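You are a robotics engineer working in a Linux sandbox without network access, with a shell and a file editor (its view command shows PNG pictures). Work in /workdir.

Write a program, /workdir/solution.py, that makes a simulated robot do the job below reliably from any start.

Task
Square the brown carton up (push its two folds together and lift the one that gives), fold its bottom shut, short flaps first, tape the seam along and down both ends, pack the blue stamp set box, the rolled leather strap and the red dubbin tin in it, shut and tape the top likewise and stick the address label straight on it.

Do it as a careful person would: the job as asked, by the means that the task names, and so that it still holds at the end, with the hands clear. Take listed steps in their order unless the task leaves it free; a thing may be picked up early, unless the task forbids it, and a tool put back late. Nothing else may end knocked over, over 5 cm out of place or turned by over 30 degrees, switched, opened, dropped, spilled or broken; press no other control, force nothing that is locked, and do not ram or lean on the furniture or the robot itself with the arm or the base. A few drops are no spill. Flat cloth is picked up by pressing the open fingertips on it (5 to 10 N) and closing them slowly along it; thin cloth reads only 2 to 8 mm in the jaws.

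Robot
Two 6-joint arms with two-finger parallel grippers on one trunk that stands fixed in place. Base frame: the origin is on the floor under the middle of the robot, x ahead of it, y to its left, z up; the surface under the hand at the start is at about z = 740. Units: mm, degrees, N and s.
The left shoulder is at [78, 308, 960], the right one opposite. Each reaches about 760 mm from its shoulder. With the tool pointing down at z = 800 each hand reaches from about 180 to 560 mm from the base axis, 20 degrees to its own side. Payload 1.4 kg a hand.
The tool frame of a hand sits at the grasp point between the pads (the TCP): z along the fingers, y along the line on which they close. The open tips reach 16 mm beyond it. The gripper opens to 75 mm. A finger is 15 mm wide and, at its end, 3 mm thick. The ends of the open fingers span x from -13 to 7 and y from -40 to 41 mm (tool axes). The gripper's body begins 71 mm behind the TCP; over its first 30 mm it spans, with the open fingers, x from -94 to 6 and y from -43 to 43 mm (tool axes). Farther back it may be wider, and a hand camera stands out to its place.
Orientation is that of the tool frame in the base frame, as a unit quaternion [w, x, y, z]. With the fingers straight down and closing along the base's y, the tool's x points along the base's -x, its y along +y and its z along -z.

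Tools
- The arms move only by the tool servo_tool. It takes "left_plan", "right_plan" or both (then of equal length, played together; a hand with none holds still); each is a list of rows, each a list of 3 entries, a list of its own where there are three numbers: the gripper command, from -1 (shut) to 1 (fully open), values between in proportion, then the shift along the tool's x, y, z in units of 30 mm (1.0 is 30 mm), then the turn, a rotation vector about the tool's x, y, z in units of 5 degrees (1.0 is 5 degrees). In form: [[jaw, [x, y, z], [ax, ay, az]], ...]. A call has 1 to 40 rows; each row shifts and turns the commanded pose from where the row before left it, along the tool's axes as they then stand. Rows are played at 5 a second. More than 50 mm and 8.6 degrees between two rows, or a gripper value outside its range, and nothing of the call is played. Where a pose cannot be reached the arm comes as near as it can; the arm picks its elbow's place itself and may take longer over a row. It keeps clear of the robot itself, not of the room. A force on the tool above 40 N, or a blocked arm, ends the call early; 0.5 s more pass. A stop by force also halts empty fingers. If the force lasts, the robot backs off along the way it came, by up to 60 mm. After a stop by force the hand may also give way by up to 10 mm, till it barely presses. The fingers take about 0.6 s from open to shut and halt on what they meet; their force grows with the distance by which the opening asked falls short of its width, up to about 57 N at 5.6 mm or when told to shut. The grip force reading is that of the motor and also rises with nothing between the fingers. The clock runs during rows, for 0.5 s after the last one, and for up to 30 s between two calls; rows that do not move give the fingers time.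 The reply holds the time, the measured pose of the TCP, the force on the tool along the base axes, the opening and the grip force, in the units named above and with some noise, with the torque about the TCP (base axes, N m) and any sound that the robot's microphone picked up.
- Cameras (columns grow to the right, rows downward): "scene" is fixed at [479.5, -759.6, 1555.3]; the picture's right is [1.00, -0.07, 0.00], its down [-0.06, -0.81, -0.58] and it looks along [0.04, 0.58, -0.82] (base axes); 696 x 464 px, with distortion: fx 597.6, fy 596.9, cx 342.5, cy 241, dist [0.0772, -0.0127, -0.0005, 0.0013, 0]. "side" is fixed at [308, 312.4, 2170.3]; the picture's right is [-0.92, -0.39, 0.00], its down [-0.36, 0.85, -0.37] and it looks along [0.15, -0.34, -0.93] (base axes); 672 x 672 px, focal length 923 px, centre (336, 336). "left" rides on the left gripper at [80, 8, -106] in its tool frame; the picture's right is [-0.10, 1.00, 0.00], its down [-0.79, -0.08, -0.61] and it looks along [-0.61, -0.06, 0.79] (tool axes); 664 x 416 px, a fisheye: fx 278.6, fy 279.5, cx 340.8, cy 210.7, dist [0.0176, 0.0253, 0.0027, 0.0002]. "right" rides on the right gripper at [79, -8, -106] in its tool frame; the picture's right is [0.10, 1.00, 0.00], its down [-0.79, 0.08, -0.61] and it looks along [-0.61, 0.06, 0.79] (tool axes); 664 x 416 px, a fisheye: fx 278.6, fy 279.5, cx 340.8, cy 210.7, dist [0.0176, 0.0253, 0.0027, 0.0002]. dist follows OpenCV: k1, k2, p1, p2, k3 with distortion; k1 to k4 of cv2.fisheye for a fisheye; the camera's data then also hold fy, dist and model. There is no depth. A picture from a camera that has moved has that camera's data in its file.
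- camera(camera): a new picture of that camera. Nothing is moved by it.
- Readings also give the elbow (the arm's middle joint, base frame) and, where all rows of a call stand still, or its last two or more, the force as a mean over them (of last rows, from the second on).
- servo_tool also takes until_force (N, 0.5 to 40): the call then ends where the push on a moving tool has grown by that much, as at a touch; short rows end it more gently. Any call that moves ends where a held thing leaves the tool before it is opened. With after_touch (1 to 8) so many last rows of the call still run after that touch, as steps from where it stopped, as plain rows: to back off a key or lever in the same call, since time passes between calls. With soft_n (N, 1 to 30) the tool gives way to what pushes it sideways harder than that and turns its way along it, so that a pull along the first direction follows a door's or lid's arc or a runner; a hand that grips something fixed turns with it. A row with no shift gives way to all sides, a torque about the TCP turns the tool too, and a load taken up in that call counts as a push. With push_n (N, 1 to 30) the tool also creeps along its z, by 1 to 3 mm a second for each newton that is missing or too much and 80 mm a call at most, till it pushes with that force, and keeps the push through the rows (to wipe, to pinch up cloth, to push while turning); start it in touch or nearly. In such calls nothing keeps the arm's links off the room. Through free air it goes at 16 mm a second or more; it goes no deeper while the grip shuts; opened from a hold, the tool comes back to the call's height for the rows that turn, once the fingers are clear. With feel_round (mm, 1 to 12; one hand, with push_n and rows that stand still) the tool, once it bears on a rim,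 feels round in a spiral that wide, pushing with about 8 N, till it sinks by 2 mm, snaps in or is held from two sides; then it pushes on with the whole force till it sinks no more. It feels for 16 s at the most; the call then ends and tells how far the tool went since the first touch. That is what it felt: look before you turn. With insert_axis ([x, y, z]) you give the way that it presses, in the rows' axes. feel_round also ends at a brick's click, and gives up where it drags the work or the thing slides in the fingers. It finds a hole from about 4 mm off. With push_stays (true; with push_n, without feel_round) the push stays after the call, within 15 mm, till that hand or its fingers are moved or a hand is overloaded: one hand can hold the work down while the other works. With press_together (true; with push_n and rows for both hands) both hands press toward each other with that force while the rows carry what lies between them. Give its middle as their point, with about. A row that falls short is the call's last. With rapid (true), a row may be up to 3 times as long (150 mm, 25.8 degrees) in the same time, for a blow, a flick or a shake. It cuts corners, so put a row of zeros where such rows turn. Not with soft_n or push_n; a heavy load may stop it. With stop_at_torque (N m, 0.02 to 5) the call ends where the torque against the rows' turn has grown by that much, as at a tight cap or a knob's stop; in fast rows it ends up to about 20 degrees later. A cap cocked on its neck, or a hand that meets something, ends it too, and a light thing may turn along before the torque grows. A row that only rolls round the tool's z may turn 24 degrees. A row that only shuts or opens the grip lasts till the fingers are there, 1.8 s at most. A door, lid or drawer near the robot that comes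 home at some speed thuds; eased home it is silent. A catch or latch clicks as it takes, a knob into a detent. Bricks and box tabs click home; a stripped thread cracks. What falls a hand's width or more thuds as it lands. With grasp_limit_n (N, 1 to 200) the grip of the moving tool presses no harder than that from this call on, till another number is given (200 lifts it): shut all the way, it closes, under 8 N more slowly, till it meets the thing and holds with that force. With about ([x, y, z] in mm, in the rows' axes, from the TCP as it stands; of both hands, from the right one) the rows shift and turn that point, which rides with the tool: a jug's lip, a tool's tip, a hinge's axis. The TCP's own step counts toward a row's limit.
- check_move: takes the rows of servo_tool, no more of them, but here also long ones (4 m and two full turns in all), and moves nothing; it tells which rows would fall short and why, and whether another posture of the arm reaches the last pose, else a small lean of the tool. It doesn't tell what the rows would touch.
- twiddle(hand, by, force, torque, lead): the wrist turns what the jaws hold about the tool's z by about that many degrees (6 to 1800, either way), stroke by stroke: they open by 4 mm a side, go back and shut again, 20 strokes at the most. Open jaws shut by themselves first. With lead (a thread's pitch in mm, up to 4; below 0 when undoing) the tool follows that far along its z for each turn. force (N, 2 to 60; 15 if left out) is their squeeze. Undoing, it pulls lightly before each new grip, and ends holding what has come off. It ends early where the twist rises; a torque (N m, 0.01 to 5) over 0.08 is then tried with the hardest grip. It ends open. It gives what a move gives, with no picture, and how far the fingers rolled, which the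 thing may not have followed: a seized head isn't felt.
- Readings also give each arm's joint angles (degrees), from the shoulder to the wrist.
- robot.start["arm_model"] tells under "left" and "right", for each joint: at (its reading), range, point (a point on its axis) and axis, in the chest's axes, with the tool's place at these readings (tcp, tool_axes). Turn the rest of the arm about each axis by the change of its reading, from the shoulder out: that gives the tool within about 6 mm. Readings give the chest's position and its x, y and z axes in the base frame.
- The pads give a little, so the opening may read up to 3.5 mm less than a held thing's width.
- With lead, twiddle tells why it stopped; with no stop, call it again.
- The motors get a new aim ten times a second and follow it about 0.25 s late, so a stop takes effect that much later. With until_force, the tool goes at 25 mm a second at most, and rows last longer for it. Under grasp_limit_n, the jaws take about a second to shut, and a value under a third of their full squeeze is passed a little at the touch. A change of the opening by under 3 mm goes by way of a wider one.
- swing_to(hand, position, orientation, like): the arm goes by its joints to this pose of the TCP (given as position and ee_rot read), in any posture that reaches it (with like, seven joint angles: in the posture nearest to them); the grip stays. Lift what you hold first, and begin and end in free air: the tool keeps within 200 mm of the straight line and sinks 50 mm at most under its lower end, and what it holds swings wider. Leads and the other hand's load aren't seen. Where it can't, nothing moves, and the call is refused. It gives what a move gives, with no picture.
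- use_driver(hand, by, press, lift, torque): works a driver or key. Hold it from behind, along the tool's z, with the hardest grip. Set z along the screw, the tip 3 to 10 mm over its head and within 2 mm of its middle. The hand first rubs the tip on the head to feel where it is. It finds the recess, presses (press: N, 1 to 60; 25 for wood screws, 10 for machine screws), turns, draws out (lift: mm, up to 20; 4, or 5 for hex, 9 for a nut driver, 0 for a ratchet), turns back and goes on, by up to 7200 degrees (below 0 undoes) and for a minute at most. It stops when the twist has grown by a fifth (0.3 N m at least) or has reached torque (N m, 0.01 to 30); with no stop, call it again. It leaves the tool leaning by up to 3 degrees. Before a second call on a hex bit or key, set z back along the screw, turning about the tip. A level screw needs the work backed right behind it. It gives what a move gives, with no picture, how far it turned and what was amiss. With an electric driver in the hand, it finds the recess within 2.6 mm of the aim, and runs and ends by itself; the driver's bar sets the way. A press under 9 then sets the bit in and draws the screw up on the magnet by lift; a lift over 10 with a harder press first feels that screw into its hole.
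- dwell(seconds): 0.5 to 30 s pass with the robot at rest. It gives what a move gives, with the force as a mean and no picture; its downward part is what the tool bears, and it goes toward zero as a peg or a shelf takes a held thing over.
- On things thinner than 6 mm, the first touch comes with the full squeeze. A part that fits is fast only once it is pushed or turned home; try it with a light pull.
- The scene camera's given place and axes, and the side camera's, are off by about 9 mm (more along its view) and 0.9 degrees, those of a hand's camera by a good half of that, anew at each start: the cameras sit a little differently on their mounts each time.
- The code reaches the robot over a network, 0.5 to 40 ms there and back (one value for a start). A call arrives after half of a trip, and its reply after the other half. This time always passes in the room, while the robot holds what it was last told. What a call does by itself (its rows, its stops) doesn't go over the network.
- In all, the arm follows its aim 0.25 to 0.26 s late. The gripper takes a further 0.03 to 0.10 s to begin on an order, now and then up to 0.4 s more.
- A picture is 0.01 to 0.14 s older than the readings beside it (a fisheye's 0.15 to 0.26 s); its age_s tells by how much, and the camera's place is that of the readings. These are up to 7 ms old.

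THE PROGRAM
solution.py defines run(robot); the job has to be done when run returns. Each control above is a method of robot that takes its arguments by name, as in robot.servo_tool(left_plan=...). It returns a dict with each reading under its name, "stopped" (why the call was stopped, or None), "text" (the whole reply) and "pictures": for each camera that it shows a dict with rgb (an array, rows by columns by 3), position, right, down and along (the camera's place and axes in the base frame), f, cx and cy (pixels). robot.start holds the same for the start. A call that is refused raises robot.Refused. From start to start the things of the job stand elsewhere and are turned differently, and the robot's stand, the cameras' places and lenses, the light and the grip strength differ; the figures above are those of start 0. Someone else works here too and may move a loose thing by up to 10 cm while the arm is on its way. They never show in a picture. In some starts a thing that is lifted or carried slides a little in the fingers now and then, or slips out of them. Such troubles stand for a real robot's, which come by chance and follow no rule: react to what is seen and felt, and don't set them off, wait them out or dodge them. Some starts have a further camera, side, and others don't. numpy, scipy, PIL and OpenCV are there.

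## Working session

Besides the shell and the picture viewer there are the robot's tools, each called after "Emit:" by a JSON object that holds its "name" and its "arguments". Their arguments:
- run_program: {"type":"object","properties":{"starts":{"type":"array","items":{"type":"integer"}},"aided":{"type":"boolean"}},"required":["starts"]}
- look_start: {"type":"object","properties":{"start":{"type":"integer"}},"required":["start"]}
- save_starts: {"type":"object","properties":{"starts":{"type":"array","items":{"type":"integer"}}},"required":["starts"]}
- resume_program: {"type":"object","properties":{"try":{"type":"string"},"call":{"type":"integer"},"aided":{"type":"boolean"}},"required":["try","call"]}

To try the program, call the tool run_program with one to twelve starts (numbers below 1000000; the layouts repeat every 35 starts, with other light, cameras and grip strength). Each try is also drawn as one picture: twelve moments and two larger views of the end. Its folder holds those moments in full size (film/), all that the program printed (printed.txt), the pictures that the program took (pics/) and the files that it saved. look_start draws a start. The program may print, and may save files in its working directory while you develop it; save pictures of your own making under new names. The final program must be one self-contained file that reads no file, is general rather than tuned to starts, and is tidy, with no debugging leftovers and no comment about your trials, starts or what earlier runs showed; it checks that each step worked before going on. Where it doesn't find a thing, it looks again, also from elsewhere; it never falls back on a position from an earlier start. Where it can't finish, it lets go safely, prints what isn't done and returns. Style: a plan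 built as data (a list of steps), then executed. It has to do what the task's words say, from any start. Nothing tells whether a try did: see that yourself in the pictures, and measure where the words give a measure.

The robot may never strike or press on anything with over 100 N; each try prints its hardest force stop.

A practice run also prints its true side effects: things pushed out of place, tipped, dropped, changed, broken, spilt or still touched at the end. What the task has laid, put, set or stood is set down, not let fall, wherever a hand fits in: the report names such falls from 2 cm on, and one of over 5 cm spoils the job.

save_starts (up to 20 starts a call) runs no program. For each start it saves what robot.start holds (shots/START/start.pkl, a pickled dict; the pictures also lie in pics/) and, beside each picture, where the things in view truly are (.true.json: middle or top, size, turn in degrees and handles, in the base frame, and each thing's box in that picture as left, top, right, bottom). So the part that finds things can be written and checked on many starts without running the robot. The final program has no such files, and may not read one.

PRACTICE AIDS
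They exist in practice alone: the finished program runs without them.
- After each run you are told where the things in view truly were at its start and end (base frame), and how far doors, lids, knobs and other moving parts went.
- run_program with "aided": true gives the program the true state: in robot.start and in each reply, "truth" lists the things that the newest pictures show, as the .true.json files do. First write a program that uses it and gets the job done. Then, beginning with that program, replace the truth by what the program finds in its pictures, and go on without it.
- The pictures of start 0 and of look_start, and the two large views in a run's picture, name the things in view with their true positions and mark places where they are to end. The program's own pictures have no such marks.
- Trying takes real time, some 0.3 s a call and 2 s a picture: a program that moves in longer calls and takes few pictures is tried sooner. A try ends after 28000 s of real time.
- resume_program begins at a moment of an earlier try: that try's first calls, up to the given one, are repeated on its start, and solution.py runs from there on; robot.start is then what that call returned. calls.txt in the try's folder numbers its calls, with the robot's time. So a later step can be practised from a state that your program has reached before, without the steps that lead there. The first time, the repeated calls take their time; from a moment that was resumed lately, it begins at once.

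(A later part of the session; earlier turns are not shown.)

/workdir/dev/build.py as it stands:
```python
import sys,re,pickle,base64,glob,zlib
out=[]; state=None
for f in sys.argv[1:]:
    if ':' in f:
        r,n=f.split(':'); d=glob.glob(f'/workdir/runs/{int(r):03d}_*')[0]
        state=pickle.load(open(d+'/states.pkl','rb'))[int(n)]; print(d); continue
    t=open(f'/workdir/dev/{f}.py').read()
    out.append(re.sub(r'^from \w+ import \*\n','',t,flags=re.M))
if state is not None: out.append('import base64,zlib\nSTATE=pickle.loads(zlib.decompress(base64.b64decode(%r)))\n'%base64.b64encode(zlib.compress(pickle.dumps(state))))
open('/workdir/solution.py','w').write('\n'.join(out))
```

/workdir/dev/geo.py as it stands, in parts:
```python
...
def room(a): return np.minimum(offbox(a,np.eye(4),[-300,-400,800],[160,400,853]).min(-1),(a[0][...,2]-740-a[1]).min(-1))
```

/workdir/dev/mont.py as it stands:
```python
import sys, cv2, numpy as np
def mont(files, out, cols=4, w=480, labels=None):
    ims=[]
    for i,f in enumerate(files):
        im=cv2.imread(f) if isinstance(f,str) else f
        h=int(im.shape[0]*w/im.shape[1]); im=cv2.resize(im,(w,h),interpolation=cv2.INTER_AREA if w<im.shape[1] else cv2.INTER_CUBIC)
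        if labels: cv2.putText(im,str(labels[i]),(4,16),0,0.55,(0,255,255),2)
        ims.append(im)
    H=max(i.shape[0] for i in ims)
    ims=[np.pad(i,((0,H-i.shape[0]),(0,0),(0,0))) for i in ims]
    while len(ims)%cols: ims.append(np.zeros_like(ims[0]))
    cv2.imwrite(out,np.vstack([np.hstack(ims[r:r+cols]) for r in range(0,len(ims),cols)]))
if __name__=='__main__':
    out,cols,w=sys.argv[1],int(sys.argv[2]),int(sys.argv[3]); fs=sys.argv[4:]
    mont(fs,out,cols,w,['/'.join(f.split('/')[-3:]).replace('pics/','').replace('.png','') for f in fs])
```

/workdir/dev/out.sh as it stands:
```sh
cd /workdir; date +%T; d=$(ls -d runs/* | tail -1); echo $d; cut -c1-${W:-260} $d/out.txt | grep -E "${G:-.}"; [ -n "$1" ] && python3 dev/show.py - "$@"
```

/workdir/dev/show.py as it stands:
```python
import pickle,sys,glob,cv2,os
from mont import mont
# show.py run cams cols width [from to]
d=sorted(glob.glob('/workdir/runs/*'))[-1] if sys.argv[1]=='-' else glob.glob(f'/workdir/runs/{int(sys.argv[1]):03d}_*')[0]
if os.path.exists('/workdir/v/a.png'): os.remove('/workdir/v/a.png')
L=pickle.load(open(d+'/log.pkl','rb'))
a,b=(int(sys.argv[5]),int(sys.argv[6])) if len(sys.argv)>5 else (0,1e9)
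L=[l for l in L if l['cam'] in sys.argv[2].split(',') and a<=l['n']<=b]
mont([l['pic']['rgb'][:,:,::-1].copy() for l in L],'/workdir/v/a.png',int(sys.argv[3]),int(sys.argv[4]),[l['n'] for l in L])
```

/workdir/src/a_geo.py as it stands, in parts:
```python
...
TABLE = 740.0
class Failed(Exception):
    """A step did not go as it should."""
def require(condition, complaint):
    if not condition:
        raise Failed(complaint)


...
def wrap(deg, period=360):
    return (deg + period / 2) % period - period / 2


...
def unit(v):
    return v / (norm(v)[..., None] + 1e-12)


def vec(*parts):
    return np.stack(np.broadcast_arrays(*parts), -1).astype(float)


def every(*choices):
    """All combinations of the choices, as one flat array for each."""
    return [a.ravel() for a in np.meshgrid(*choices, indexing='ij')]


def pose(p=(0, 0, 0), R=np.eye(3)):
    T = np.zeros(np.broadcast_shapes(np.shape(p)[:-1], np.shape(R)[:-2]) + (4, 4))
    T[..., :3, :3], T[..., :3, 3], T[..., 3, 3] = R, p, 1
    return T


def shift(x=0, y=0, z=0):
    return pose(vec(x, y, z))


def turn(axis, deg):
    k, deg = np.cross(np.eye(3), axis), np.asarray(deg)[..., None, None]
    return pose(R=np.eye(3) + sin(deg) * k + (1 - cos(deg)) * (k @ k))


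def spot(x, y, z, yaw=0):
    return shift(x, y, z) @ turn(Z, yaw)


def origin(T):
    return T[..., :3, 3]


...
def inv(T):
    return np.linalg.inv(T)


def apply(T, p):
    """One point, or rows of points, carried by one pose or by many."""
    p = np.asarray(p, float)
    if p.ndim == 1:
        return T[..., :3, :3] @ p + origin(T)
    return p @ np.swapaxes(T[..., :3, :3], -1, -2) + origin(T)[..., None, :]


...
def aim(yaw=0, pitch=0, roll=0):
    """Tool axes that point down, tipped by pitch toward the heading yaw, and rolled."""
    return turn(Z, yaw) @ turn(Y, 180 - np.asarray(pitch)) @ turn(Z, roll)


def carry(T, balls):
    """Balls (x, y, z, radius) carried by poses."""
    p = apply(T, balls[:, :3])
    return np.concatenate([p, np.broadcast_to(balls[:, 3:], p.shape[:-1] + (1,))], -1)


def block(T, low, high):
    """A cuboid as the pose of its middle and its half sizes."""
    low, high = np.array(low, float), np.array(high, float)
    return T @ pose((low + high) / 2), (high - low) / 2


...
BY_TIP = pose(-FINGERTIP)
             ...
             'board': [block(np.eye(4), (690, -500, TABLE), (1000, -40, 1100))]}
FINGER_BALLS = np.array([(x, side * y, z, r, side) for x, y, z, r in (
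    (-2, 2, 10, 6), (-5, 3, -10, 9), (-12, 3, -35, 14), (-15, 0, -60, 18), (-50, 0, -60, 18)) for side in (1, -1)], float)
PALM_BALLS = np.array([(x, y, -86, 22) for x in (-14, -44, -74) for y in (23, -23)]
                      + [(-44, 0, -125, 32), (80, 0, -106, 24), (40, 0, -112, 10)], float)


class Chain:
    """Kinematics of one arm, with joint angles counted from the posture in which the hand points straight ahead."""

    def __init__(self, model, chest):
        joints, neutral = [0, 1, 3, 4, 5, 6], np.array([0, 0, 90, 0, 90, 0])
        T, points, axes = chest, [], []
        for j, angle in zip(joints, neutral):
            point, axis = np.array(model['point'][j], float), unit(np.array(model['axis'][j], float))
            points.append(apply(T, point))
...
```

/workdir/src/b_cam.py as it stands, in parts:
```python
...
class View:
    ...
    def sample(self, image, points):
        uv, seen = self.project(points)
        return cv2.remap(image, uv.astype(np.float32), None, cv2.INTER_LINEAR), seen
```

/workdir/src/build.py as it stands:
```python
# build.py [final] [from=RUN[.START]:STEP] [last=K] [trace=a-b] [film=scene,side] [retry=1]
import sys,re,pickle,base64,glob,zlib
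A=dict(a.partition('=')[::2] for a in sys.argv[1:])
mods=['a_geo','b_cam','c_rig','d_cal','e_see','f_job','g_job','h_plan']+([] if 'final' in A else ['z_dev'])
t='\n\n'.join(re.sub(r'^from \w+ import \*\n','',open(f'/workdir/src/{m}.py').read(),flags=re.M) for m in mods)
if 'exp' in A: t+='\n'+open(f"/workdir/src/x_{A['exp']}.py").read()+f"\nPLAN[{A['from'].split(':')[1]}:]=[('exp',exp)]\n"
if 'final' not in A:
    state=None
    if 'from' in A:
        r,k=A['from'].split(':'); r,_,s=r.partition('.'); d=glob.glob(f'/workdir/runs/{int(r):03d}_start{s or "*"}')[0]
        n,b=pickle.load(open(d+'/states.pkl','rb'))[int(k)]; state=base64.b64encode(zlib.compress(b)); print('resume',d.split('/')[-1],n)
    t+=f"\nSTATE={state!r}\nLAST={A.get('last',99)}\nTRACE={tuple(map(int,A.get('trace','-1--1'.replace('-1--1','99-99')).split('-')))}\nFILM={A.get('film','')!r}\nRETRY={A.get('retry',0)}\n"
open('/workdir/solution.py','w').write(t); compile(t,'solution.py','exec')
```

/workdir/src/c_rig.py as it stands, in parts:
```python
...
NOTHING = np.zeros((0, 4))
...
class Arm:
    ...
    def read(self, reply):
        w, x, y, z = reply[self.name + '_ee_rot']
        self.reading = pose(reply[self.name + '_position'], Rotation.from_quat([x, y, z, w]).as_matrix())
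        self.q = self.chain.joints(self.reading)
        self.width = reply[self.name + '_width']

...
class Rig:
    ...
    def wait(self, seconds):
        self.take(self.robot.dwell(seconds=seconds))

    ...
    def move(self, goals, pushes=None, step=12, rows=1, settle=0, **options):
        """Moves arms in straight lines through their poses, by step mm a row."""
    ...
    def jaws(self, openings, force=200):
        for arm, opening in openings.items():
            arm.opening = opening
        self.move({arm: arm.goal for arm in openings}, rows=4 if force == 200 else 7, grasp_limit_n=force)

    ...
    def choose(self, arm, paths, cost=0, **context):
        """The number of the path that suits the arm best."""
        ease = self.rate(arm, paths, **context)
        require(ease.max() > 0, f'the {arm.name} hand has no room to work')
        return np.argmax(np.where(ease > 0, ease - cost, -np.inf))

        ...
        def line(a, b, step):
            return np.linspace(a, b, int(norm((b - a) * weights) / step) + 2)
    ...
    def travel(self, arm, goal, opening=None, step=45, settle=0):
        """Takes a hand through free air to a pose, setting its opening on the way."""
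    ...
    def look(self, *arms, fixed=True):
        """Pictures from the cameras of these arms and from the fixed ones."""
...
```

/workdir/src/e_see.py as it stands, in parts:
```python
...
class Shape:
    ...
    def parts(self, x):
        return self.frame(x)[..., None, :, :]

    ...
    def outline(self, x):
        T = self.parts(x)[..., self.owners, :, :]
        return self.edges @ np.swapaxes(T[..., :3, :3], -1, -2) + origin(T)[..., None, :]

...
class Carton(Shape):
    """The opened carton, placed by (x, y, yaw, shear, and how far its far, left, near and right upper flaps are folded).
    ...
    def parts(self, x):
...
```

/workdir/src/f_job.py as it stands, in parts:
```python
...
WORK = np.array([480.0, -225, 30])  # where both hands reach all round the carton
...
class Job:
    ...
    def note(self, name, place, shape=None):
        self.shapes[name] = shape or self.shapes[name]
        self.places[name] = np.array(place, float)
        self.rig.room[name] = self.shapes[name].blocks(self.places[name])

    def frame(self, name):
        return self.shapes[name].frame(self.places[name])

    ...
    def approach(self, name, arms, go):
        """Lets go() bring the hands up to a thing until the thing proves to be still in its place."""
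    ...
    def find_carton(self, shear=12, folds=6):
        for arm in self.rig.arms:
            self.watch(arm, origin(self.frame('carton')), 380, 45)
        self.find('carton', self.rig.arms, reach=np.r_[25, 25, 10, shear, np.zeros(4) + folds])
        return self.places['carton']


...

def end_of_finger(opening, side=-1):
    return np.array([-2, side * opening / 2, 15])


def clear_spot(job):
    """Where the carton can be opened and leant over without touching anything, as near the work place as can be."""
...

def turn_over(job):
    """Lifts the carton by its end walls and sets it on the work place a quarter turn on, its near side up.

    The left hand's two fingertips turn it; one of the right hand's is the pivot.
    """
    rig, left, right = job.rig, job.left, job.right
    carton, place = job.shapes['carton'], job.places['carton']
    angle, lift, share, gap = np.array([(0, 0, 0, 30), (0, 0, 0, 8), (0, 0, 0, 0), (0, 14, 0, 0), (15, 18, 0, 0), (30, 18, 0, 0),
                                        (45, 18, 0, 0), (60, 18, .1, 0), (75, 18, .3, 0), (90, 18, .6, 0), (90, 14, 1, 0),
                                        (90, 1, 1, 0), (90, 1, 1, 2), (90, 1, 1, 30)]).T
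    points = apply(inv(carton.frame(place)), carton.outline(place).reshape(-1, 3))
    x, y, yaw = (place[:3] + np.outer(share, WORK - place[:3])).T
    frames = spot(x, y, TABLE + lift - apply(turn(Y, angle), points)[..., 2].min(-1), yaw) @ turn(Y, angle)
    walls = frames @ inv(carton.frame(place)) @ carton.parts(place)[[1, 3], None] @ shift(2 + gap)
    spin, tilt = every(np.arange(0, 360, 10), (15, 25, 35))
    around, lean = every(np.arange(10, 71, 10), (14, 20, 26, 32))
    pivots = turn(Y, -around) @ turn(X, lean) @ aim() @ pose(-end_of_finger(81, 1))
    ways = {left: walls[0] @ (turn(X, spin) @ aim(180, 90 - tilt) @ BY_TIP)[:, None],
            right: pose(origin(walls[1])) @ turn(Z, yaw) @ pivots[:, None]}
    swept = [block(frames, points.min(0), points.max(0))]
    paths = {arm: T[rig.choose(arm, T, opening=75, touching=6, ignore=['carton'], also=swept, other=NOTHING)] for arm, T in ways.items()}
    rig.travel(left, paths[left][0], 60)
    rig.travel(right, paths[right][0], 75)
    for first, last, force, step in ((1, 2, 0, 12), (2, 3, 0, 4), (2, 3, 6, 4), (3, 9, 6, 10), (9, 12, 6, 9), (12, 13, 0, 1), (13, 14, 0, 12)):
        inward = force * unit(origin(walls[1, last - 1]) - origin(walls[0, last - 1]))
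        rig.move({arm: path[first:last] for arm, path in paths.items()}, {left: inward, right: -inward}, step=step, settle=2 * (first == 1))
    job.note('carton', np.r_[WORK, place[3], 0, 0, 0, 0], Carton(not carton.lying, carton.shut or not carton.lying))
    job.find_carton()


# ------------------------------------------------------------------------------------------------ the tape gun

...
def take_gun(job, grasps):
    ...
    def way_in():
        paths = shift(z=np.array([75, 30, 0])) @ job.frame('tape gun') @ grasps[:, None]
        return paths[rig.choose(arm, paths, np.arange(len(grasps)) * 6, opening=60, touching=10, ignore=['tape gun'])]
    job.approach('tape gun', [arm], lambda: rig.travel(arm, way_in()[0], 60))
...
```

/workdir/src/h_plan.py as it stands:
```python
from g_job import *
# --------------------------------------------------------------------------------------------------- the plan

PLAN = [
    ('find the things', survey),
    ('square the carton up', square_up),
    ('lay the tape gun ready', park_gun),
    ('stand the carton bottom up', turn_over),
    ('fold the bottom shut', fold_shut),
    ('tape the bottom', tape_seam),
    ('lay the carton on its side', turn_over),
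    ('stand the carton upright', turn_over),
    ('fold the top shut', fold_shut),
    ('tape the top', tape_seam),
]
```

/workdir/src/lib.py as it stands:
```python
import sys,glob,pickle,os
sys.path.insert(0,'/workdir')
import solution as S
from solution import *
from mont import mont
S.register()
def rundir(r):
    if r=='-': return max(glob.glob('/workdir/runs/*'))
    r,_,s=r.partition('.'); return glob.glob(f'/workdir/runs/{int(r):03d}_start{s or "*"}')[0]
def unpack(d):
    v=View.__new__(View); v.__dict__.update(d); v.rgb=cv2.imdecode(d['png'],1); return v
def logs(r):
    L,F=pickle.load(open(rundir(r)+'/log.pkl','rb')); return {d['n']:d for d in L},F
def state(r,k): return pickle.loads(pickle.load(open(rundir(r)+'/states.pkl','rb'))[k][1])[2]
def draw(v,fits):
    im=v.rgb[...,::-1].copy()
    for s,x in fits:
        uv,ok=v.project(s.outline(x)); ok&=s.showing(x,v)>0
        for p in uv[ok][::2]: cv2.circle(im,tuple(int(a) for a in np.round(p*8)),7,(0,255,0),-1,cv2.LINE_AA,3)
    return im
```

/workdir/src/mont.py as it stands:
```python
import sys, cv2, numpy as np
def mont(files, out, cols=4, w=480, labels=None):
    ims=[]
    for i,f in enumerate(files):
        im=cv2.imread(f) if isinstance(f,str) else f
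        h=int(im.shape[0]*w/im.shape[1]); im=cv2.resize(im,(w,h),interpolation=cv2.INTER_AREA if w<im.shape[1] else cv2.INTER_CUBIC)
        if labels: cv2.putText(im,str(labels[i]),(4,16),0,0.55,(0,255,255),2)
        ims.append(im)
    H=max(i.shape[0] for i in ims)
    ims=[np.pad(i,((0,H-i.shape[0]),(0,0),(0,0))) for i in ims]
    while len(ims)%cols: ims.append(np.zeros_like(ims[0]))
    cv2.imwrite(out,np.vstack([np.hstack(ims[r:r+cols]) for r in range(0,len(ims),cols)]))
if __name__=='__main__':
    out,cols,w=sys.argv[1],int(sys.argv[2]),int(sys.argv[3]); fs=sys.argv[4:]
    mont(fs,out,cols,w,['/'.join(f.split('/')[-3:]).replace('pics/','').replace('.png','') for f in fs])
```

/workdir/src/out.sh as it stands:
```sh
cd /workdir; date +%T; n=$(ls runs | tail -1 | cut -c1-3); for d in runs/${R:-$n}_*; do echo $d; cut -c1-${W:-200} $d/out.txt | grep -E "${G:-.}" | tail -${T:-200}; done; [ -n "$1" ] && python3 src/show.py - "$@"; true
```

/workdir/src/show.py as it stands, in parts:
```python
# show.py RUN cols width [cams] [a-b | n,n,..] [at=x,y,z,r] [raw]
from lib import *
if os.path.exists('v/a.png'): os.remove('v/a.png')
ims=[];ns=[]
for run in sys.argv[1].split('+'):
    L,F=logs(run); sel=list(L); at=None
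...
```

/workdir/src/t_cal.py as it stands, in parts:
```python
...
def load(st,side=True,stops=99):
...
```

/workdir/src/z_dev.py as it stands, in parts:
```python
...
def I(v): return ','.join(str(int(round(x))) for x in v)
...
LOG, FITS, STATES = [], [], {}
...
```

```bash
cd /workdir; python3 src/show.py 38 3 430 342,344,346 at=490,-220,880,260 raw; sed -n 333,346p runs/038_start1/calls.txt | cut -c1-100; python3 -c "
import pickle; t=pickle.load(open('runs/038_start1/track.pkl','rb')); print(type(t),len(t))" ; ls runs/038_start1 runs/038_start1/film
```

```text
333 332.6 s servo_tool
334 338.7 s servo_tool
335 339.8 s servo_tool
336 339.8 s camera
337 340.6 s servo_tool
338 341.4 s servo_tool
339 342.5 s servo_tool
340 342.5 s camera
341 343.7 s servo_tool
342 343.7 s camera
343 348.5 s servo_tool
344 348.5 s camera
345 350.7 s servo_tool
346 350.7 s camera
runs/038_start1:
calls.txt
film
film.png
log.pkl
out.txt
pics
printed.txt
solution.py
states.pkl

runs/038_start1/film:
00_177s.png
01_201s.png
02_224s.png
03_265s.png
04_296s.png
05_339s.png
06_343s.png
07_348s.png
08_352s.png
09_367s.png
10_384s.png
11_388s.pngTraceback (most recent call last):
  File "<string>", line 2, in <module>
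    import pickle; t=pickle.load(open('runs/038_start1/track.pkl','rb')); print(type(t),len(t))
                                 ~~~~^^^^^^^^^^^^^^^^^^^^^^^^^^^^^^^^^^
FileNotFoundError: [Errno 2] No such file or directory: 'runs/038_start1/track.pkl'
```

View /workdir/v/a.png

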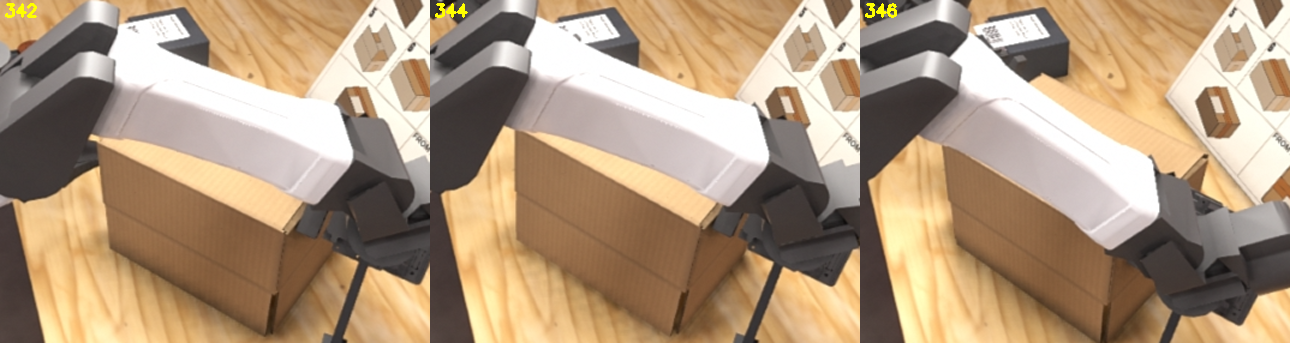

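```bash
cd /workdir; sed -i 's/rig.travel(left, paths\[left\]\[0\], 60)/rig.travel(left, paths[left][0], 75)/; s/(2, 3, 6, 4), (3, 9, 6, 10), (9, 12, 6, 9)/(2, 3, 14, 4), (3, 9, 14, 10), (9, 12, 14, 9)/' src/f_job.py; python3 src/build.py from=37:6 last=7 trace=6-7 film=scene,side
```

```text
resume 037_start1 332
```

Emit:
{"name": "resume_program", "arguments": {"try": "037_start1", "call": 332, "aided": true}}

```text
start 1: the program ran to its end; ended at 360 s after 38 calls; force stops 0; side effects: none; picture: runs/039_start1/film.png
truly, at the start (base frame, mm): brown carton middle [424.0, -41.0, 742.0], turned -84.0 degrees; blue stamp set box middle [429.0, 225.0, 762.0], turned -90.0 degrees; brown carton inside top [380.0, -46.0, 828.0], turned -84.0 degrees; rolled leather strap middle [341.0, 268.0, 760.0], turned -90.0 degrees; red dubbin tin middle [341.0, 182.0, 764.0], turned -90.0 degrees; address label middle [537.0, 193.0, 815.0], turned -89.0 degrees; brown carton left bottom flap middle [331.0, -15.0, 749.0], turned to 0.0 degrees (shut 90.0, open 0.0); brown carton front bottom flap middle [331.0, -51.0, 742.0], turned to 0.0 degrees (shut 90.0, open 0.0); brown carton back bottom flap middle [348.0, -220.0, 752.0], turned to 0.0 degrees (shut 90.0, open 0.0); brown carton left wall middle [421.0, -7.0, 749.0], turned to 2.0 degrees (shut 90.0, open 0.0); brown carton right bottom flap middle [355.0, -254.0, 745.0], turned to -0.0 degrees (shut 90.0, open 0.0); brown carton back wall middle [441.0, -211.0, 752.0], turned to 178.0 degrees (shut 90.0, open 0.0); brown carton right wall middle [445.0, -246.0, 745.0], turned to 2.0 degrees (shut 90.0, open 0.0); brown carton left top flap middle [510.0, 2.0, 749.0], turned to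 0.0 degrees (shut 90.0, open 0.0); brown carton front top flap middle [518.0, -32.0, 742.0], turned to 0.0 degrees (shut 90.0, open 0.0); brown carton back top flap middle [535.0, -201.0, 752.0], turned to 0.0 degrees (shut 90.0, open 0.0)
truly, at the end (base frame, mm): brown carton middle [488.0, -218.0, 915.0], turned -62.0 degrees; blue stamp set box middle [429.0, 225.0, 762.0], turned -90.0 degrees; rolled leather strap middle [341.0, 268.0, 760.0], turned -90.0 degrees; red dubbin tin middle [341.0, 182.0, 764.0], turned -90.0 degrees; address label middle [537.0, 193.0, 815.0], turned -89.0 degrees; brown carton front top flap middle [406.0, -262.0, 915.0], turned to 0.1 degrees (shut 90.0, open 0.0); brown carton left wall middle [432.0, -113.0, 828.0], turned to 87.7 degrees (shut 90.0, open 0.0); brown carton left top flap middle [352.0, -156.0, 828.0], turned to -0.6 degrees (shut 90.0, open 0.0); brown carton front bottom flap middle [533.0, -194.0, 872.0], turned to 90.2 degrees (shut 90.0, open 0.0); brown carton right top flap middle [468.0, -370.0, 829.0], turned to 1.5 degrees (shut 90.0, open 0.0); brown carton right wall middle [548.0, -328.0, 828.0], turned to 87.7 degrees (shut 90.0, open 0.0); brown carton back top flap middle [409.0, -268.0, 743.0], turned to 1.1 degrees (shut 90.0, open 0.0); brown carton right bottom flap middle [568.0, -267.0, 827.0], turned to 89.9 degrees (shut 90.0, open 0.0); brown carton back wall middle [491.0, -223.0, 742.0], turned to 92.3 degrees (shut 90.0, open 0.0); red tape gun middle [403.0, -545.0, 769.0], turned 42.0 degrees; prize tray middle [383.0, 225.0, 746.0], turned -90.0 degrees
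truly, parts that move: brown carton left bottom flap turns from 90 (shut) to 0 (open) degrees: 0 at the start, 0 to 90 on the way, 89.9 at the end; brown carton front bottom flap turns from 90 (shut) to 0 (open) degrees: 0 at the start, 0 to 90.2 on the way, 90.2 at the end; brown carton back bottom flap turns from 90 (shut) to 0 (open) degrees: 0 at the start, 0 to 90.2 on the way, 90.2 at the end; brown carton left wall turns from 90 (shut) to 0 (open) degrees: 2 at the start, 2 to 87.7 on the way, 87.7 at the end; brown carton right bottom flap turns from 90 (shut) to 0 (open) degrees: -0 at the start, -0 to 90 on the way, 89.9 at the end; brown carton back wall turns from 90 (shut) to 0 (open) degrees: 178 at the start, 92.3 to 178 on the way, 92.3 at the end; brown carton right wall turns from 90 (shut) to 0 (open) degrees: 2 at the start, 2 to 87.7 on the way, 87.7 at the end; brown carton left top flap turns from 90 (shut) to 0 (open) degrees: 0 at the start, -2.9 to 0 on the way, -0.6 at the end
```

```bash
cd /workdir; sh src/out.sh | sed -E 's/ [a-z]+bf=(90|89)//g'
```

```text
21:24:12
runs/039_start1
    335 turn_over l e0,1,3,0,0,0 F-1,2,2 w75 r e-2,2,-1,1,0,0 F3,-2,-1 w75 | 425,-278,876 y-53 t90 lw=87
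    340 turn_over l e1,1,0,1,0,0 F-2,3,2 w75 r e3,-2,0,-1,0,0 F5,-4,0 w75 | 425,-274,876 y-54 t90 lw=87
    343 turn_over l e2,4,0,1,0,1 F-9,16,1 w75 r e-3,2,0,0,1,0 F12,-16,2 w73 | 423,-271,878 y-56 t90 lw=87
    346 turn_over l e-2,6,-5,3,-1,-1 F-8,16,2 w75 r e-2,8,9,2,0,1 F11,-16,8 w73 | 441,-249,954 y-56 t140 batf=6 lw=87
    349 turn_over l e12,-6,27,-4,-4,0 F-12,32,13 w75 r e16,3,25,3,-6,1 F13,-25,19 w73 | 446,-251,954 y-60 t143 batf=6 ltf=-2 lw=87
    352 turn_over l e1,-2,10,-1,-1,-1 F0,1,0 w75 r e4,0,2,0,0,0 F-1,0,1 w75 | 488,-218,916 y-61 t180 lw=87
    355 turn_over l e0,0,0,0,0,0 F1,-1,-2 w75 r e0,2,-1,-1,0,0 F-3,2,0 w75 | 488,-218,915 y-62 t180 lw=87
  see 364 carton 494,-217,28,-3,0,2,6,0 ev 66,0  | 488,-218,915 y-62 t180 lw=87
DONE 6 lay the carton on its side call 365 t=359
FAIL 365 Failed('the right hand has no room to work') ['turn_over:1075', 'choose:451', 'require:22']
```

```bash
cd /workdir; python3 src/show.py 39 3 430 342,345,348,341,344,347 at=540,-310,900,190 raw
```

```text
(no output)
```

View /workdir/v/a.png

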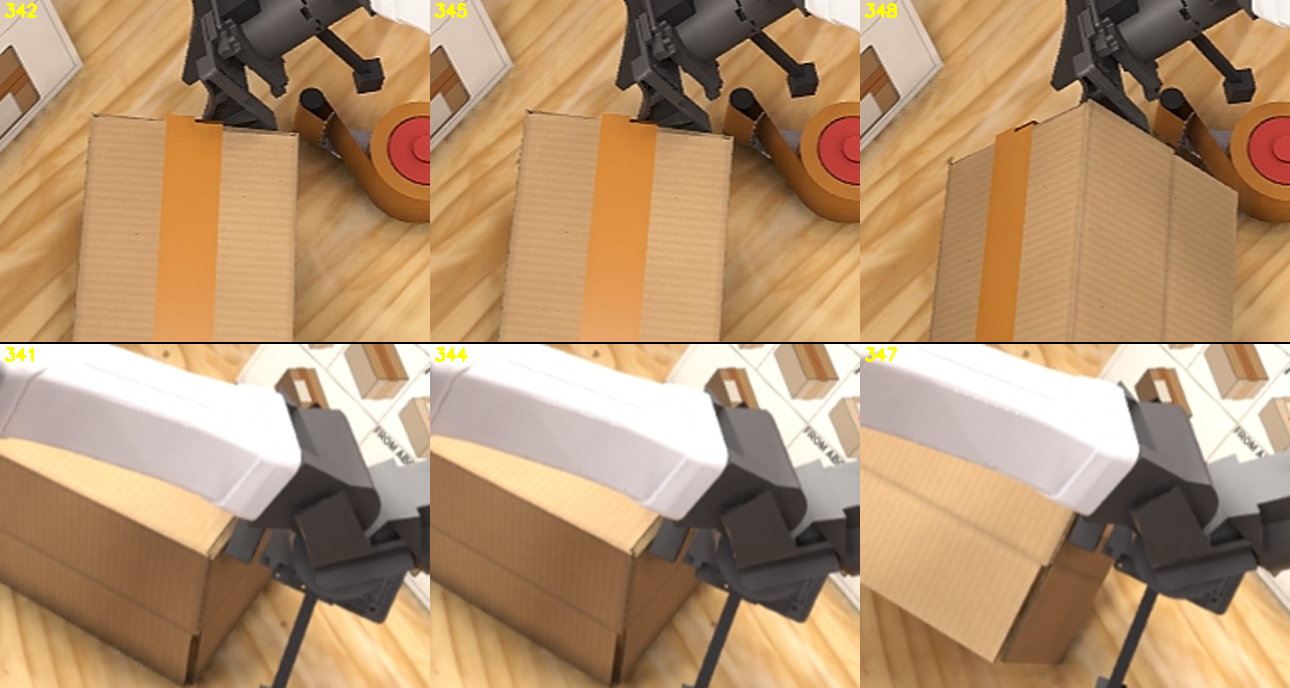

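```bash
cd /workdir; cat > src/x_hand.py <<'E'
def exp(job):
    rig,left,right=job.rig,job.left,job.right
    rig.travel(left,shift(400,130,1030)@aim(-90,52))
    for ro,w in((0,75),(90,75),(90,0),(-90,75)):
        rig.travel(right,shift(400,-110,880)@aim(0,0,ro),w); rig.wait(.6); rig.look(left,fixed=False); LOG[-1]['tool']=right.here
E
python3 src/build.py exp=hand from=31:1; cat > src/t_hand.py <<'E'
from lib import *
L,F=logs('-'); ims=[]
for d,(ax,off) in zip(list(L.values()),((1,38),(0,-10),(0,-10),(0,-60))):
    v=unpack(d); a,b=np.meshgrid(np.arange(-120,120,.6),np.arange(-190,30,.6)); P=vec(a,off,b) if ax else vec(off,a,b)
    im=v.sample(v.rgb,apply(d['tool'],P))[0][...,::-1]; im=(255*(im/255)**.5).astype(np.uint8).copy()
    for g in range(-100,101,20): cv2.line(im,(int((g+120)/.6),0),(int((g+120)/.6),400),(0,255,255) if g==0 else (0,160,0),1)
    for g in range(-180,21,20): cv2.line(im,(0,int((g+190)/.6)),(400,int((g+190)/.6)),(0,255,255) if g==0 else (0,160,0),1)
    ims.append(im); print(I(apply(inv(d['tool']),origin(v.T))))
mont(ims,'v/a.png',2,520)
E
```

```text
resume 031_start1 49
```

Emit:
{"name": "resume_program", "arguments": {"try": "031_start1", "call": 49}}

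```text
start 1: the program ran to its end; ended at 105 s after 18 calls; force stops 0; side effects: none; picture: runs/040_start1/film.png
truly, at the start (base frame, mm): brown carton middle [424.0, -41.0, 742.0], turned -84.0 degrees; blue stamp set box middle [429.0, 225.0, 762.0], turned -90.0 degrees; brown carton inside top [380.0, -46.0, 828.0], turned -84.0 degrees; rolled leather strap middle [341.0, 268.0, 760.0], turned -90.0 degrees; red dubbin tin middle [341.0, 182.0, 764.0], turned -90.0 degrees; address label middle [537.0, 193.0, 815.0], turned -89.0 degrees; brown carton left bottom flap middle [331.0, -15.0, 749.0], turned to 0.0 degrees (shut 90.0, open 0.0); brown carton front bottom flap middle [331.0, -51.0, 742.0], turned to 0.0 degrees (shut 90.0, open 0.0); brown carton back bottom flap middle [348.0, -220.0, 752.0], turned to 0.0 degrees (shut 90.0, open 0.0); brown carton left wall middle [421.0, -7.0, 749.0], turned to 2.0 degrees (shut 90.0, open 0.0); brown carton right bottom flap middle [355.0, -254.0, 745.0], turned to -0.0 degrees (shut 90.0, open 0.0); brown carton back wall middle [441.0, -211.0, 752.0], turned to 178.0 degrees (shut 90.0, open 0.0); brown carton right wall middle [445.0, -246.0, 745.0], turned to 2.0 degrees (shut 90.0, open 0.0); brown carton left top flap middle [510.0, 2.0, 749.0], turned to 0.0 degrees (shut 90.0, open 0.0); brown carton front top flap middle [518.0, -32.0, 742.0], turned to 0.0 degrees (shut 90.0, open 0.0); brown carton back top flap middle [535.0, -201.0, 752.0], turned to 0.0 degrees (shut 90.0, open 0.0)
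truly, at the end (base frame, mm): brown carton middle [424.0, -41.0, 742.0], turned -84.0 degrees; blue stamp set box middle [429.0, 225.0, 762.0], turned -90.0 degrees; brown carton inside top [380.0, -46.0, 828.0], turned -84.0 degrees; rolled leather strap middle [341.0, 268.0, 760.0], turned -90.0 degrees; red dubbin tin middle [341.0, 182.0, 764.0], turned -90.0 degrees; address label middle [537.0, 193.0, 815.0], turned -89.0 degrees; brown carton front bottom flap middle [331.0, -51.0, 742.0], turned to 0.0 degrees (shut 90.0, open 0.0); brown carton back wall middle [441.0, -211.0, 752.0], turned to 178.0 degrees (shut 90.0, open 0.0); brown carton left wall middle [421.0, -7.0, 749.0], turned to 2.0 degrees (shut 90.0, open 0.0); brown carton left bottom flap middle [331.0, -15.0, 749.0], turned to 0.0 degrees (shut 90.0, open 0.0); brown carton back bottom flap middle [348.0, -220.0, 752.0], turned to 0.0 degrees (shut 90.0, open 0.0); brown carton right wall middle [445.0, -246.0, 745.0], turned to 2.0 degrees (shut 90.0, open 0.0); brown carton right bottom flap middle [355.0, -254.0, 745.0], turned to -0.0 degrees (shut 90.0, open 0.0); brown carton front top flap middle [518.0, -32.0, 742.0], turned to 0.0 degrees (shut 90.0, open 0.0); brown carton left top flap middle [510.0, 2.0, 749.0], turned to 0.0 degrees (shut 90.0, open 0.0); brown carton back top flap middle [535.0, -201.0, 752.0], turned to 0.0 degrees (shut 90.0, open 0.0)
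truly, parts that move: brown carton left bottom flap turns from 90 (shut) to 0 (open) degrees: 0 at the start, 0 to 0 on the way, 0 at the end; brown carton front bottom flap turns from 90 (shut) to 0 (open) degrees: 0 at the start, 0 to 0 on the way, 0 at the end; brown carton back bottom flap turns from 90 (shut) to 0 (open) degrees: 0 at the start, 0 to 0 on the way, 0 at the end; brown carton left wall turns from 90 (shut) to 0 (open) degrees: 2 at the start, 2 to 2 on the way, 2 at the end; brown carton right bottom flap turns from 90 (shut) to 0 (open) degrees: -0 at the start, -0 to -0 on the way, -0 at the end; brown carton back wall turns from 90 (shut) to 0 (open) degrees: 178 at the start, 178 to 178 on the way, 178 at the end; brown carton right wall turns from 90 (shut) to 0 (open) degrees: 2 at the start, 2 to 2 on the way, 2 at the end; brown carton left top flap turns from 90 (shut) to 0 (open) degrees: 0 at the start, 0 to 0 on the way, 0 at the end
```

```bash
cd /workdir; sh src/out.sh; python3 src/t_hand.py
```

```text
21:25:31
runs/040_start1
DONE 1 exp call 67 t=105
-18,379,-152
379,8,-151
379,8,-151
-378,-16,-154
```

View /workdir/v/a.png

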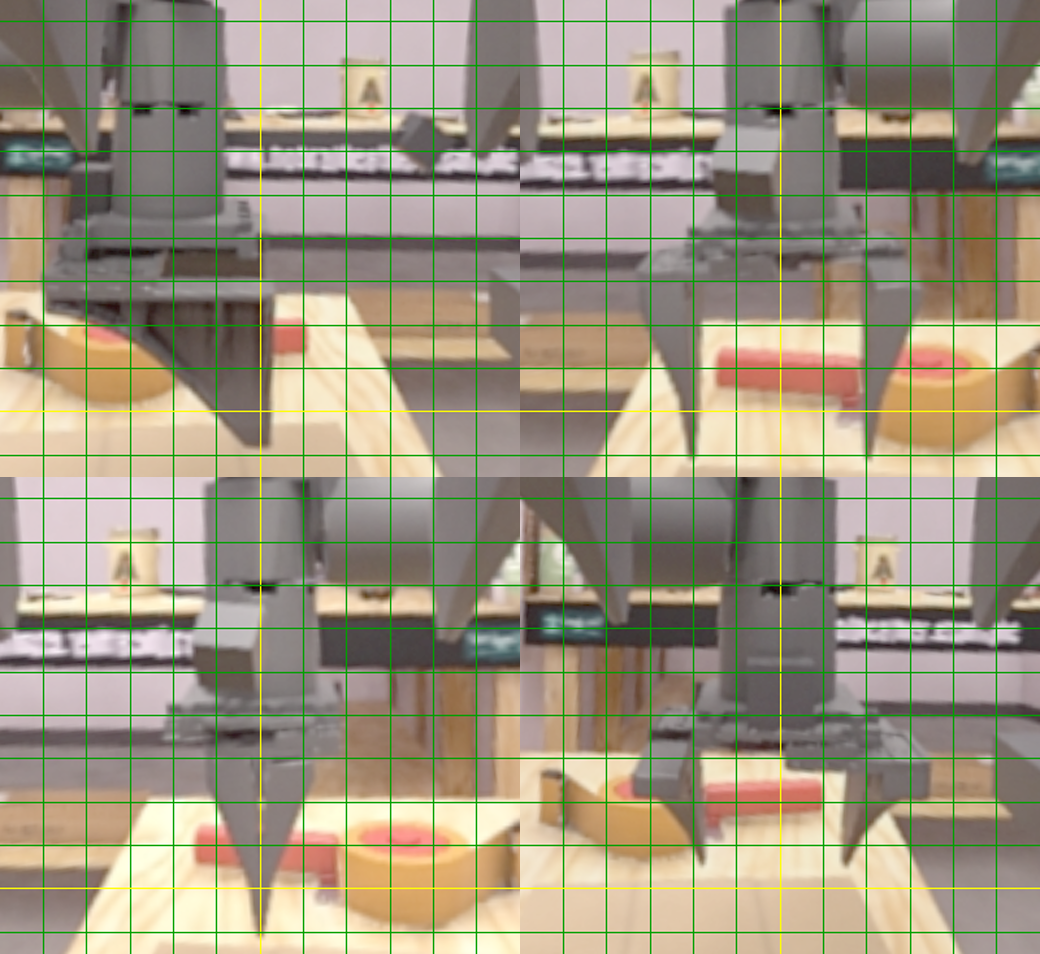

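```bash
cd /workdir
python3 - <<'E'
s=open('src/a_geo.py').read()
a=s.index("FINGER_BALLS ="); b=s.index("class Chain")
s=s[:a]+'''FINGER_BALLS = np.array([(x, side * y, z, r, side) for x, y, z, r in (
    (-2, 0, 10, 6), (-9, 1, -8, 10), (-8, 5, -32, 13), (-35, 5, -32, 13), (-9, 11, -60, 15), (-45, 11, -60, 15), (-83, 11, -60, 15))
    for side in (1, -1)], float)
PALM_BALLS = np.array([(x, y, -82, 18) for x in (-14, -44, -74) for y in (26, -26)]
                      + [(-44, 0, -125, 32), (80, 0, -115, 27), (30, 0, -105, 10)], float)


'''+s[b:]
open('src/a_geo.py','w').write(s)
s=open('src/f_job.py').read()
s=s.replace("touching=10","touching=14")
a=s.index("def turn_over"); b=s.index("# ------------------------------------------------------------------------------------------------ the tape gun")
s=s[:a]+'''def turn_over(job, destination):
    """Lifts the carton by its end walls and sets it down a quarter turn on, its near side up.

    The left hand's two fingertips turn it; one of the right hand's is the pivot.
    """
    rig, left, right = job.rig, job.left, job.right
    carton, place = job.shapes['carton'], job.places['carton']
    angle, lift, out, back, gap = np.array([
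        (0, 0, 0, 0, 25), (0, 0, 0, 0, 10), (0, 0, 0, 0, 0), (0, 16, 0, 0, 0), (0, 18, .5, 0, 0), (0, 18, 1, 0, 0),
        *((angle, 18, 1, 0, 0) for angle in range(15, 91, 15)), (90, 18, 1, .5, 0), (90, 16, 1, 1, 0), (90, 1, 1, 1, 0),
        (90, 1, 1, 1, 3), (90, 1, 1, 1, 25)]).T
    points = apply(inv(carton.frame(place)), carton.outline(place).reshape(-1, 3))
    x, y, yaw = (place[:3] + np.outer(out, TURNING - place[:3]) + np.outer(back, destination - TURNING)).T
    frames = spot(x, y, TABLE + lift - apply(turn(Y, angle), points)[..., 2].min(-1), yaw) @ turn(Y, angle)
    walls = frames @ inv(carton.frame(place)) @ carton.parts(place)[[1, 3], None] @ shift(2 + gap)
    spin, tilt = every(np.arange(0, 360, 10), (15, 25, 35))
    around, lean = (a[:, None] for a in every(np.arange(10, 71, 10), (32, 29, 26)))
    pivots = turn(Y, -around) @ turn(X, lean - 0.5 * (yaw - TURNING[2])) @ aim() @ shift(2, -40, -15)
    ways = {left: walls[0] @ (turn(X, spin) @ aim(180, 90 - tilt) @ BY_TIP)[:, None], right: pose(origin(walls[1])) @ turn(Z, yaw) @ pivots}
    costs, swept = {left: tilt / 4, right: -2 * lean[:, 0]}, [block(frames, points.min(0), points.max(0))]
    paths = {arm: T[rig.choose(arm, T, costs[arm], opening=75, touching=14, ignore=['carton'], also=swept, other=NOTHING)]
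             for arm, T in ways.items()}
    for arm in rig.arms:
        rig.travel(arm, paths[arm][0], 75)
    for first, last, force, step in ((1, 2, 0, 12), (2, 3, 0, 4), (2, 3, 12, 4), (3, 12, 12, 10), (12, 15, 12, 9), (15, 16, 0, 1), (16, 17, 0, 12)):
        inward = force * unit(origin(walls[1, last - 1]) - origin(walls[0, last - 1]))
        rig.move({arm: path[first:last] for arm, path in paths.items()}, {left: inward, right: -inward}, step=step, settle=first == 1)
    job.note('carton', np.r_[destination, place[3], 0, 0, 0, 0], Carton(not carton.lying, carton.shut or not carton.lying))
    job.find_carton()


'''+s[b:]
s=s.replace("SIGHT =","TURNING = np.array([465.0, -235, 8])\nSIGHT =")
s=s.replace('''def end_of_finger(opening, side=-1):
    return np.array([-2, side * opening / 2, 15])


''','')
open('src/f_job.py','w').write(s)
s=open('src/h_plan.py').read()
s=s.replace("up', turn_over)","up', turn_over, WORK)").replace("side', turn_over)","side', turn_over, TURNING)").replace("upright', turn_over)","upright', turn_over, WORK)")
s=s.replace("    ('fold the top shut'","""    ('pack the stamp set box', pack, 'stamp set box'),
    ('pack the leather strap', pack, 'leather strap'),
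    ('pack the dubbin tin', pack, 'dubbin tin'),
    ('fold the top shut'""").replace("    ('tape the top', tape_seam),\n","    ('tape the top', tape_seam),\n    ('put the tape gun back', return_gun),\n")
open('src/h_plan.py','w').write(s)
E
cat >> src/g_job.py <<'E'


# ----------------------------------------------------------------------------------------------------- packing

# For each of the goods: the height of the grasp over its foot, its berth across and along the carton, the hand's tilt there.
BERTHS = {'stamp set box': (27, 35, 0, 0), 'leather strap': (23, -33, -30, 10), 'dubbin tin': (30, -33, 30, -10)}
CARTON_FLOOR = TABLE + 8


def footing(job, name):
    """The height of what a thing stands on."""
    on_tray = (np.abs(apply(inv(job.frame('tray')), origin(job.frame(name)))[:2]) < 80).all()
    return TABLE + 4 * on_tray


def ways_to_pick(job, name, tilts):
    """Paths down onto a thing, and what each costs."""
    x, y, yaw = job.places[name]
    turns, tilt = every(yaw + np.array([90, 270]) if name == 'stamp set box' else np.arange(0, 360, 15), tilts)
    heights = footing(job, name) + BERTHS[name][0] + np.array([85, 40, 0])
    return shift(x, y, heights) @ aim(turns, tilt)[:, None], np.abs(tilt) / 3 + np.abs(wrap(turns)) / 20


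def pick(job, arm, name, tilts):
    rig = job.rig

    def way_in():
        paths, cost = ways_to_pick(job, name, tilts)
        return paths[rig.choose(arm, paths, cost, opening=75, ignore=[name, 'tray', 'table'])]
    job.approach(name, [arm], lambda: rig.travel(arm, way_in()[0], 75))
    path = way_in()
    rig.move({arm: path[1]}, step=20, settle=1)
    rig.move({arm: path[2]}, settle=1)
    rig.jaws({arm: 0}, force=20)
    require(42 < arm.width < 57, f'the {name} is not in the hand')
    job.grasp[arm] = inv(job.frame(name) @ shift(z=footing(job, name))) @ path[2]
    arm.held = carry(inv(job.grasp[arm]), np.array([(0, y, 20, 30) for y in ((-32, 0, 32) if name == 'stamp set box' else (0,))]))
    del rig.room[name]
    rig.move({arm: path[0]}, step=15)


def set_down(job, arm, name):
    """Opens the jaws on a thing that they have brought down to its place."""
    require(arm.width > 40, f'the {name} has slipped out')
    arm.held = NOTHING
    job.rig.jaws({arm: arm.width + 12})


def hand_over(job, name):
    """The left hand stands a thing on the table where the right one can take it."""
    rig, left, right = job.rig, job.left, job.right
    rig.travel(right, REST[right.name])
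    pick(job, left, name, (0, 15, 30))
    spots = spot(*every(np.arange(job.table_edge + 45, 480, 20), np.arange(-120, 81, 20), TABLE, np.arange(0, 360, 30)))
    paths = shift(z=np.array([70, 0.5])) @ (spots @ job.grasp[left])[:, None]
    fetch = shift(z=np.array([85, 0]) + BERTHS[name][0]) @ (spots @ aim(90, BERTHS[name][3]))[:, None]
    raise Failed('todo')
E
python3 - <<'E'
import pickle,numpy as np
L=pickle.load(open('/workdir/src/layouts.pkl','rb'))
for k in range(35):
    p=L[k]; print(k,*[','.join(str(int(v)) for v in p[n][:m]) for n,m in(('flat carton',3),('tray',3),('stamp set box',3),('dubbin tin',2),('leather strap',2),('label',3))],'|',*[int(np.hypot(p[n][0]-60,p[n][1]+300)) for n in('stamp set box','dubbin tin','leather strap')])
E
```

```text
0 484,-195,4 419,76,4 465,79,4 380,30 375,116 594,35,-3 | 554 459 521
1 424,-41,6 383,225,0 429,225,0 341,182 341,268 537,193,1 | 641 557 633
2 387,-133,20 323,127,1 369,128,1 282,83 280,169 488,91,6 | 527 442 518
3 524,-115,5 483,175,0 529,175,0 441,132 441,218 645,162,-4 | 667 576 643
4 477,-133,-12 414,109,5 459,113,5 376,62 368,148 630,118,-15 | 574 480 543
5 424,-45,0 366,208,2 412,210,2 325,164 323,250 570,238,-27 | 619 534 609
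6 437,-105,-5 375,126,0 421,127,0 333,83 332,169 566,91,-10 | 559 470 542
7 481,-113,20 413,178,2 459,179,2 372,133 369,219 632,158,-13 | 623 533 604
8 476,-83,1 426,154,-1 472,154,-1 383,112 385,198 626,178,-2 | 613 523 594
9 419,-134,5 374,111,0 420,111,0 332,68 332,154 580,79,3 | 546 457 529
10 481,-21,-18 433,225,0 479,225,0 391,182 391,268 605,215,7 | 671 584 657
11 438,-179,-7 381,69,-2 427,68,-2 338,28 340,113 552,37,12 | 519 429 498
12 434,-118,-16 370,172,-3 415,169,-3 325,131 330,217 559,151,-38 | 588 505 583
13 475,-114,8 420,122,-6 465,117,-6 373,84 383,170 596,82,-3 | 581 495 570
14 385,-134,-2 330,106,1 376,107,1 288,63 287,149 532,84,1 | 515 428 503
15 485,-168,-12 432,118,0 479,125,0 391,82 391,168 606,110,18 | 596 505 573
16 518,-211,4 482,69,-1 528,68,-1 439,26 440,112 686,65,21 | 595 499 560
17 433,-236,1 365,10,6 411,14,6 327,-37 319,48 552,23,2 | 470 374 433
18 378,-141,0 324,116,0 373,119,0 286,76 285,162 509,85,0 | 523 438 513
19 527,-202,-17 468,67,7 514,73,7 432,19 421,104 624,72,-2 | 587 490 541
20 478,-173,10 433,75,0 479,75,0 391,32 391,118 625,37,1 | 562 468 533
21 530,-219,-11 475,55,-3 521,53,-3 431,15 436,101 665,54,25 | 580 486 549
22 421,-222,-12 374,57,-1 420,69,-2 330,30 334,116 580,70,-15 | 515 426 498
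23 529,-81,-7 473,155,7 519,160,7 437,107 426,193 666,140,-24 | 649 554 614
24 469,-106,-5 433,125,0 479,125,0 391,82 391,168 640,95,-21 | 596 505 573
25 522,-31,-2 468,204,-3 514,201,-3 423,163 429,249 673,169,-7 | 676 588 661
26 469,-97,-5 419,166,-4 465,163,-4 374,126 380,212 600,163,-11 | 615 529 603
27 431,-134,2 364,110,-6 419,110,-7 326,78 336,163 565,87,23 | 544 462 539
28 420,-227,11 369,17,5 415,21,5 332,-30 324,56 560,1,-16 | 478 383 443
29 537,-165,9 460,69,-2 506,67,-2 417,28 420,114 684,35,-21 | 577 484 548
30 428,-244,-15 368,11,1 414,11,1 327,-33 326,53 581,16,-8 | 471 377 442
31 375,-132,5 309,100,-1 355,99,-1 267,58 268,144 536,76,-7 | 496 413 490
32 382,-183,-3 331,52,-1 377,51,-1 288,10 290,96 504,73,-8 | 472 384 457
33 476,-141,6 426,118,4 471,122,4 387,72 380,158 605,125,8 | 589 495 558
34 437,-187,5 363,61,-3 409,59,-3 319,21 324,107 571,86,-36 | 500 412 485
```

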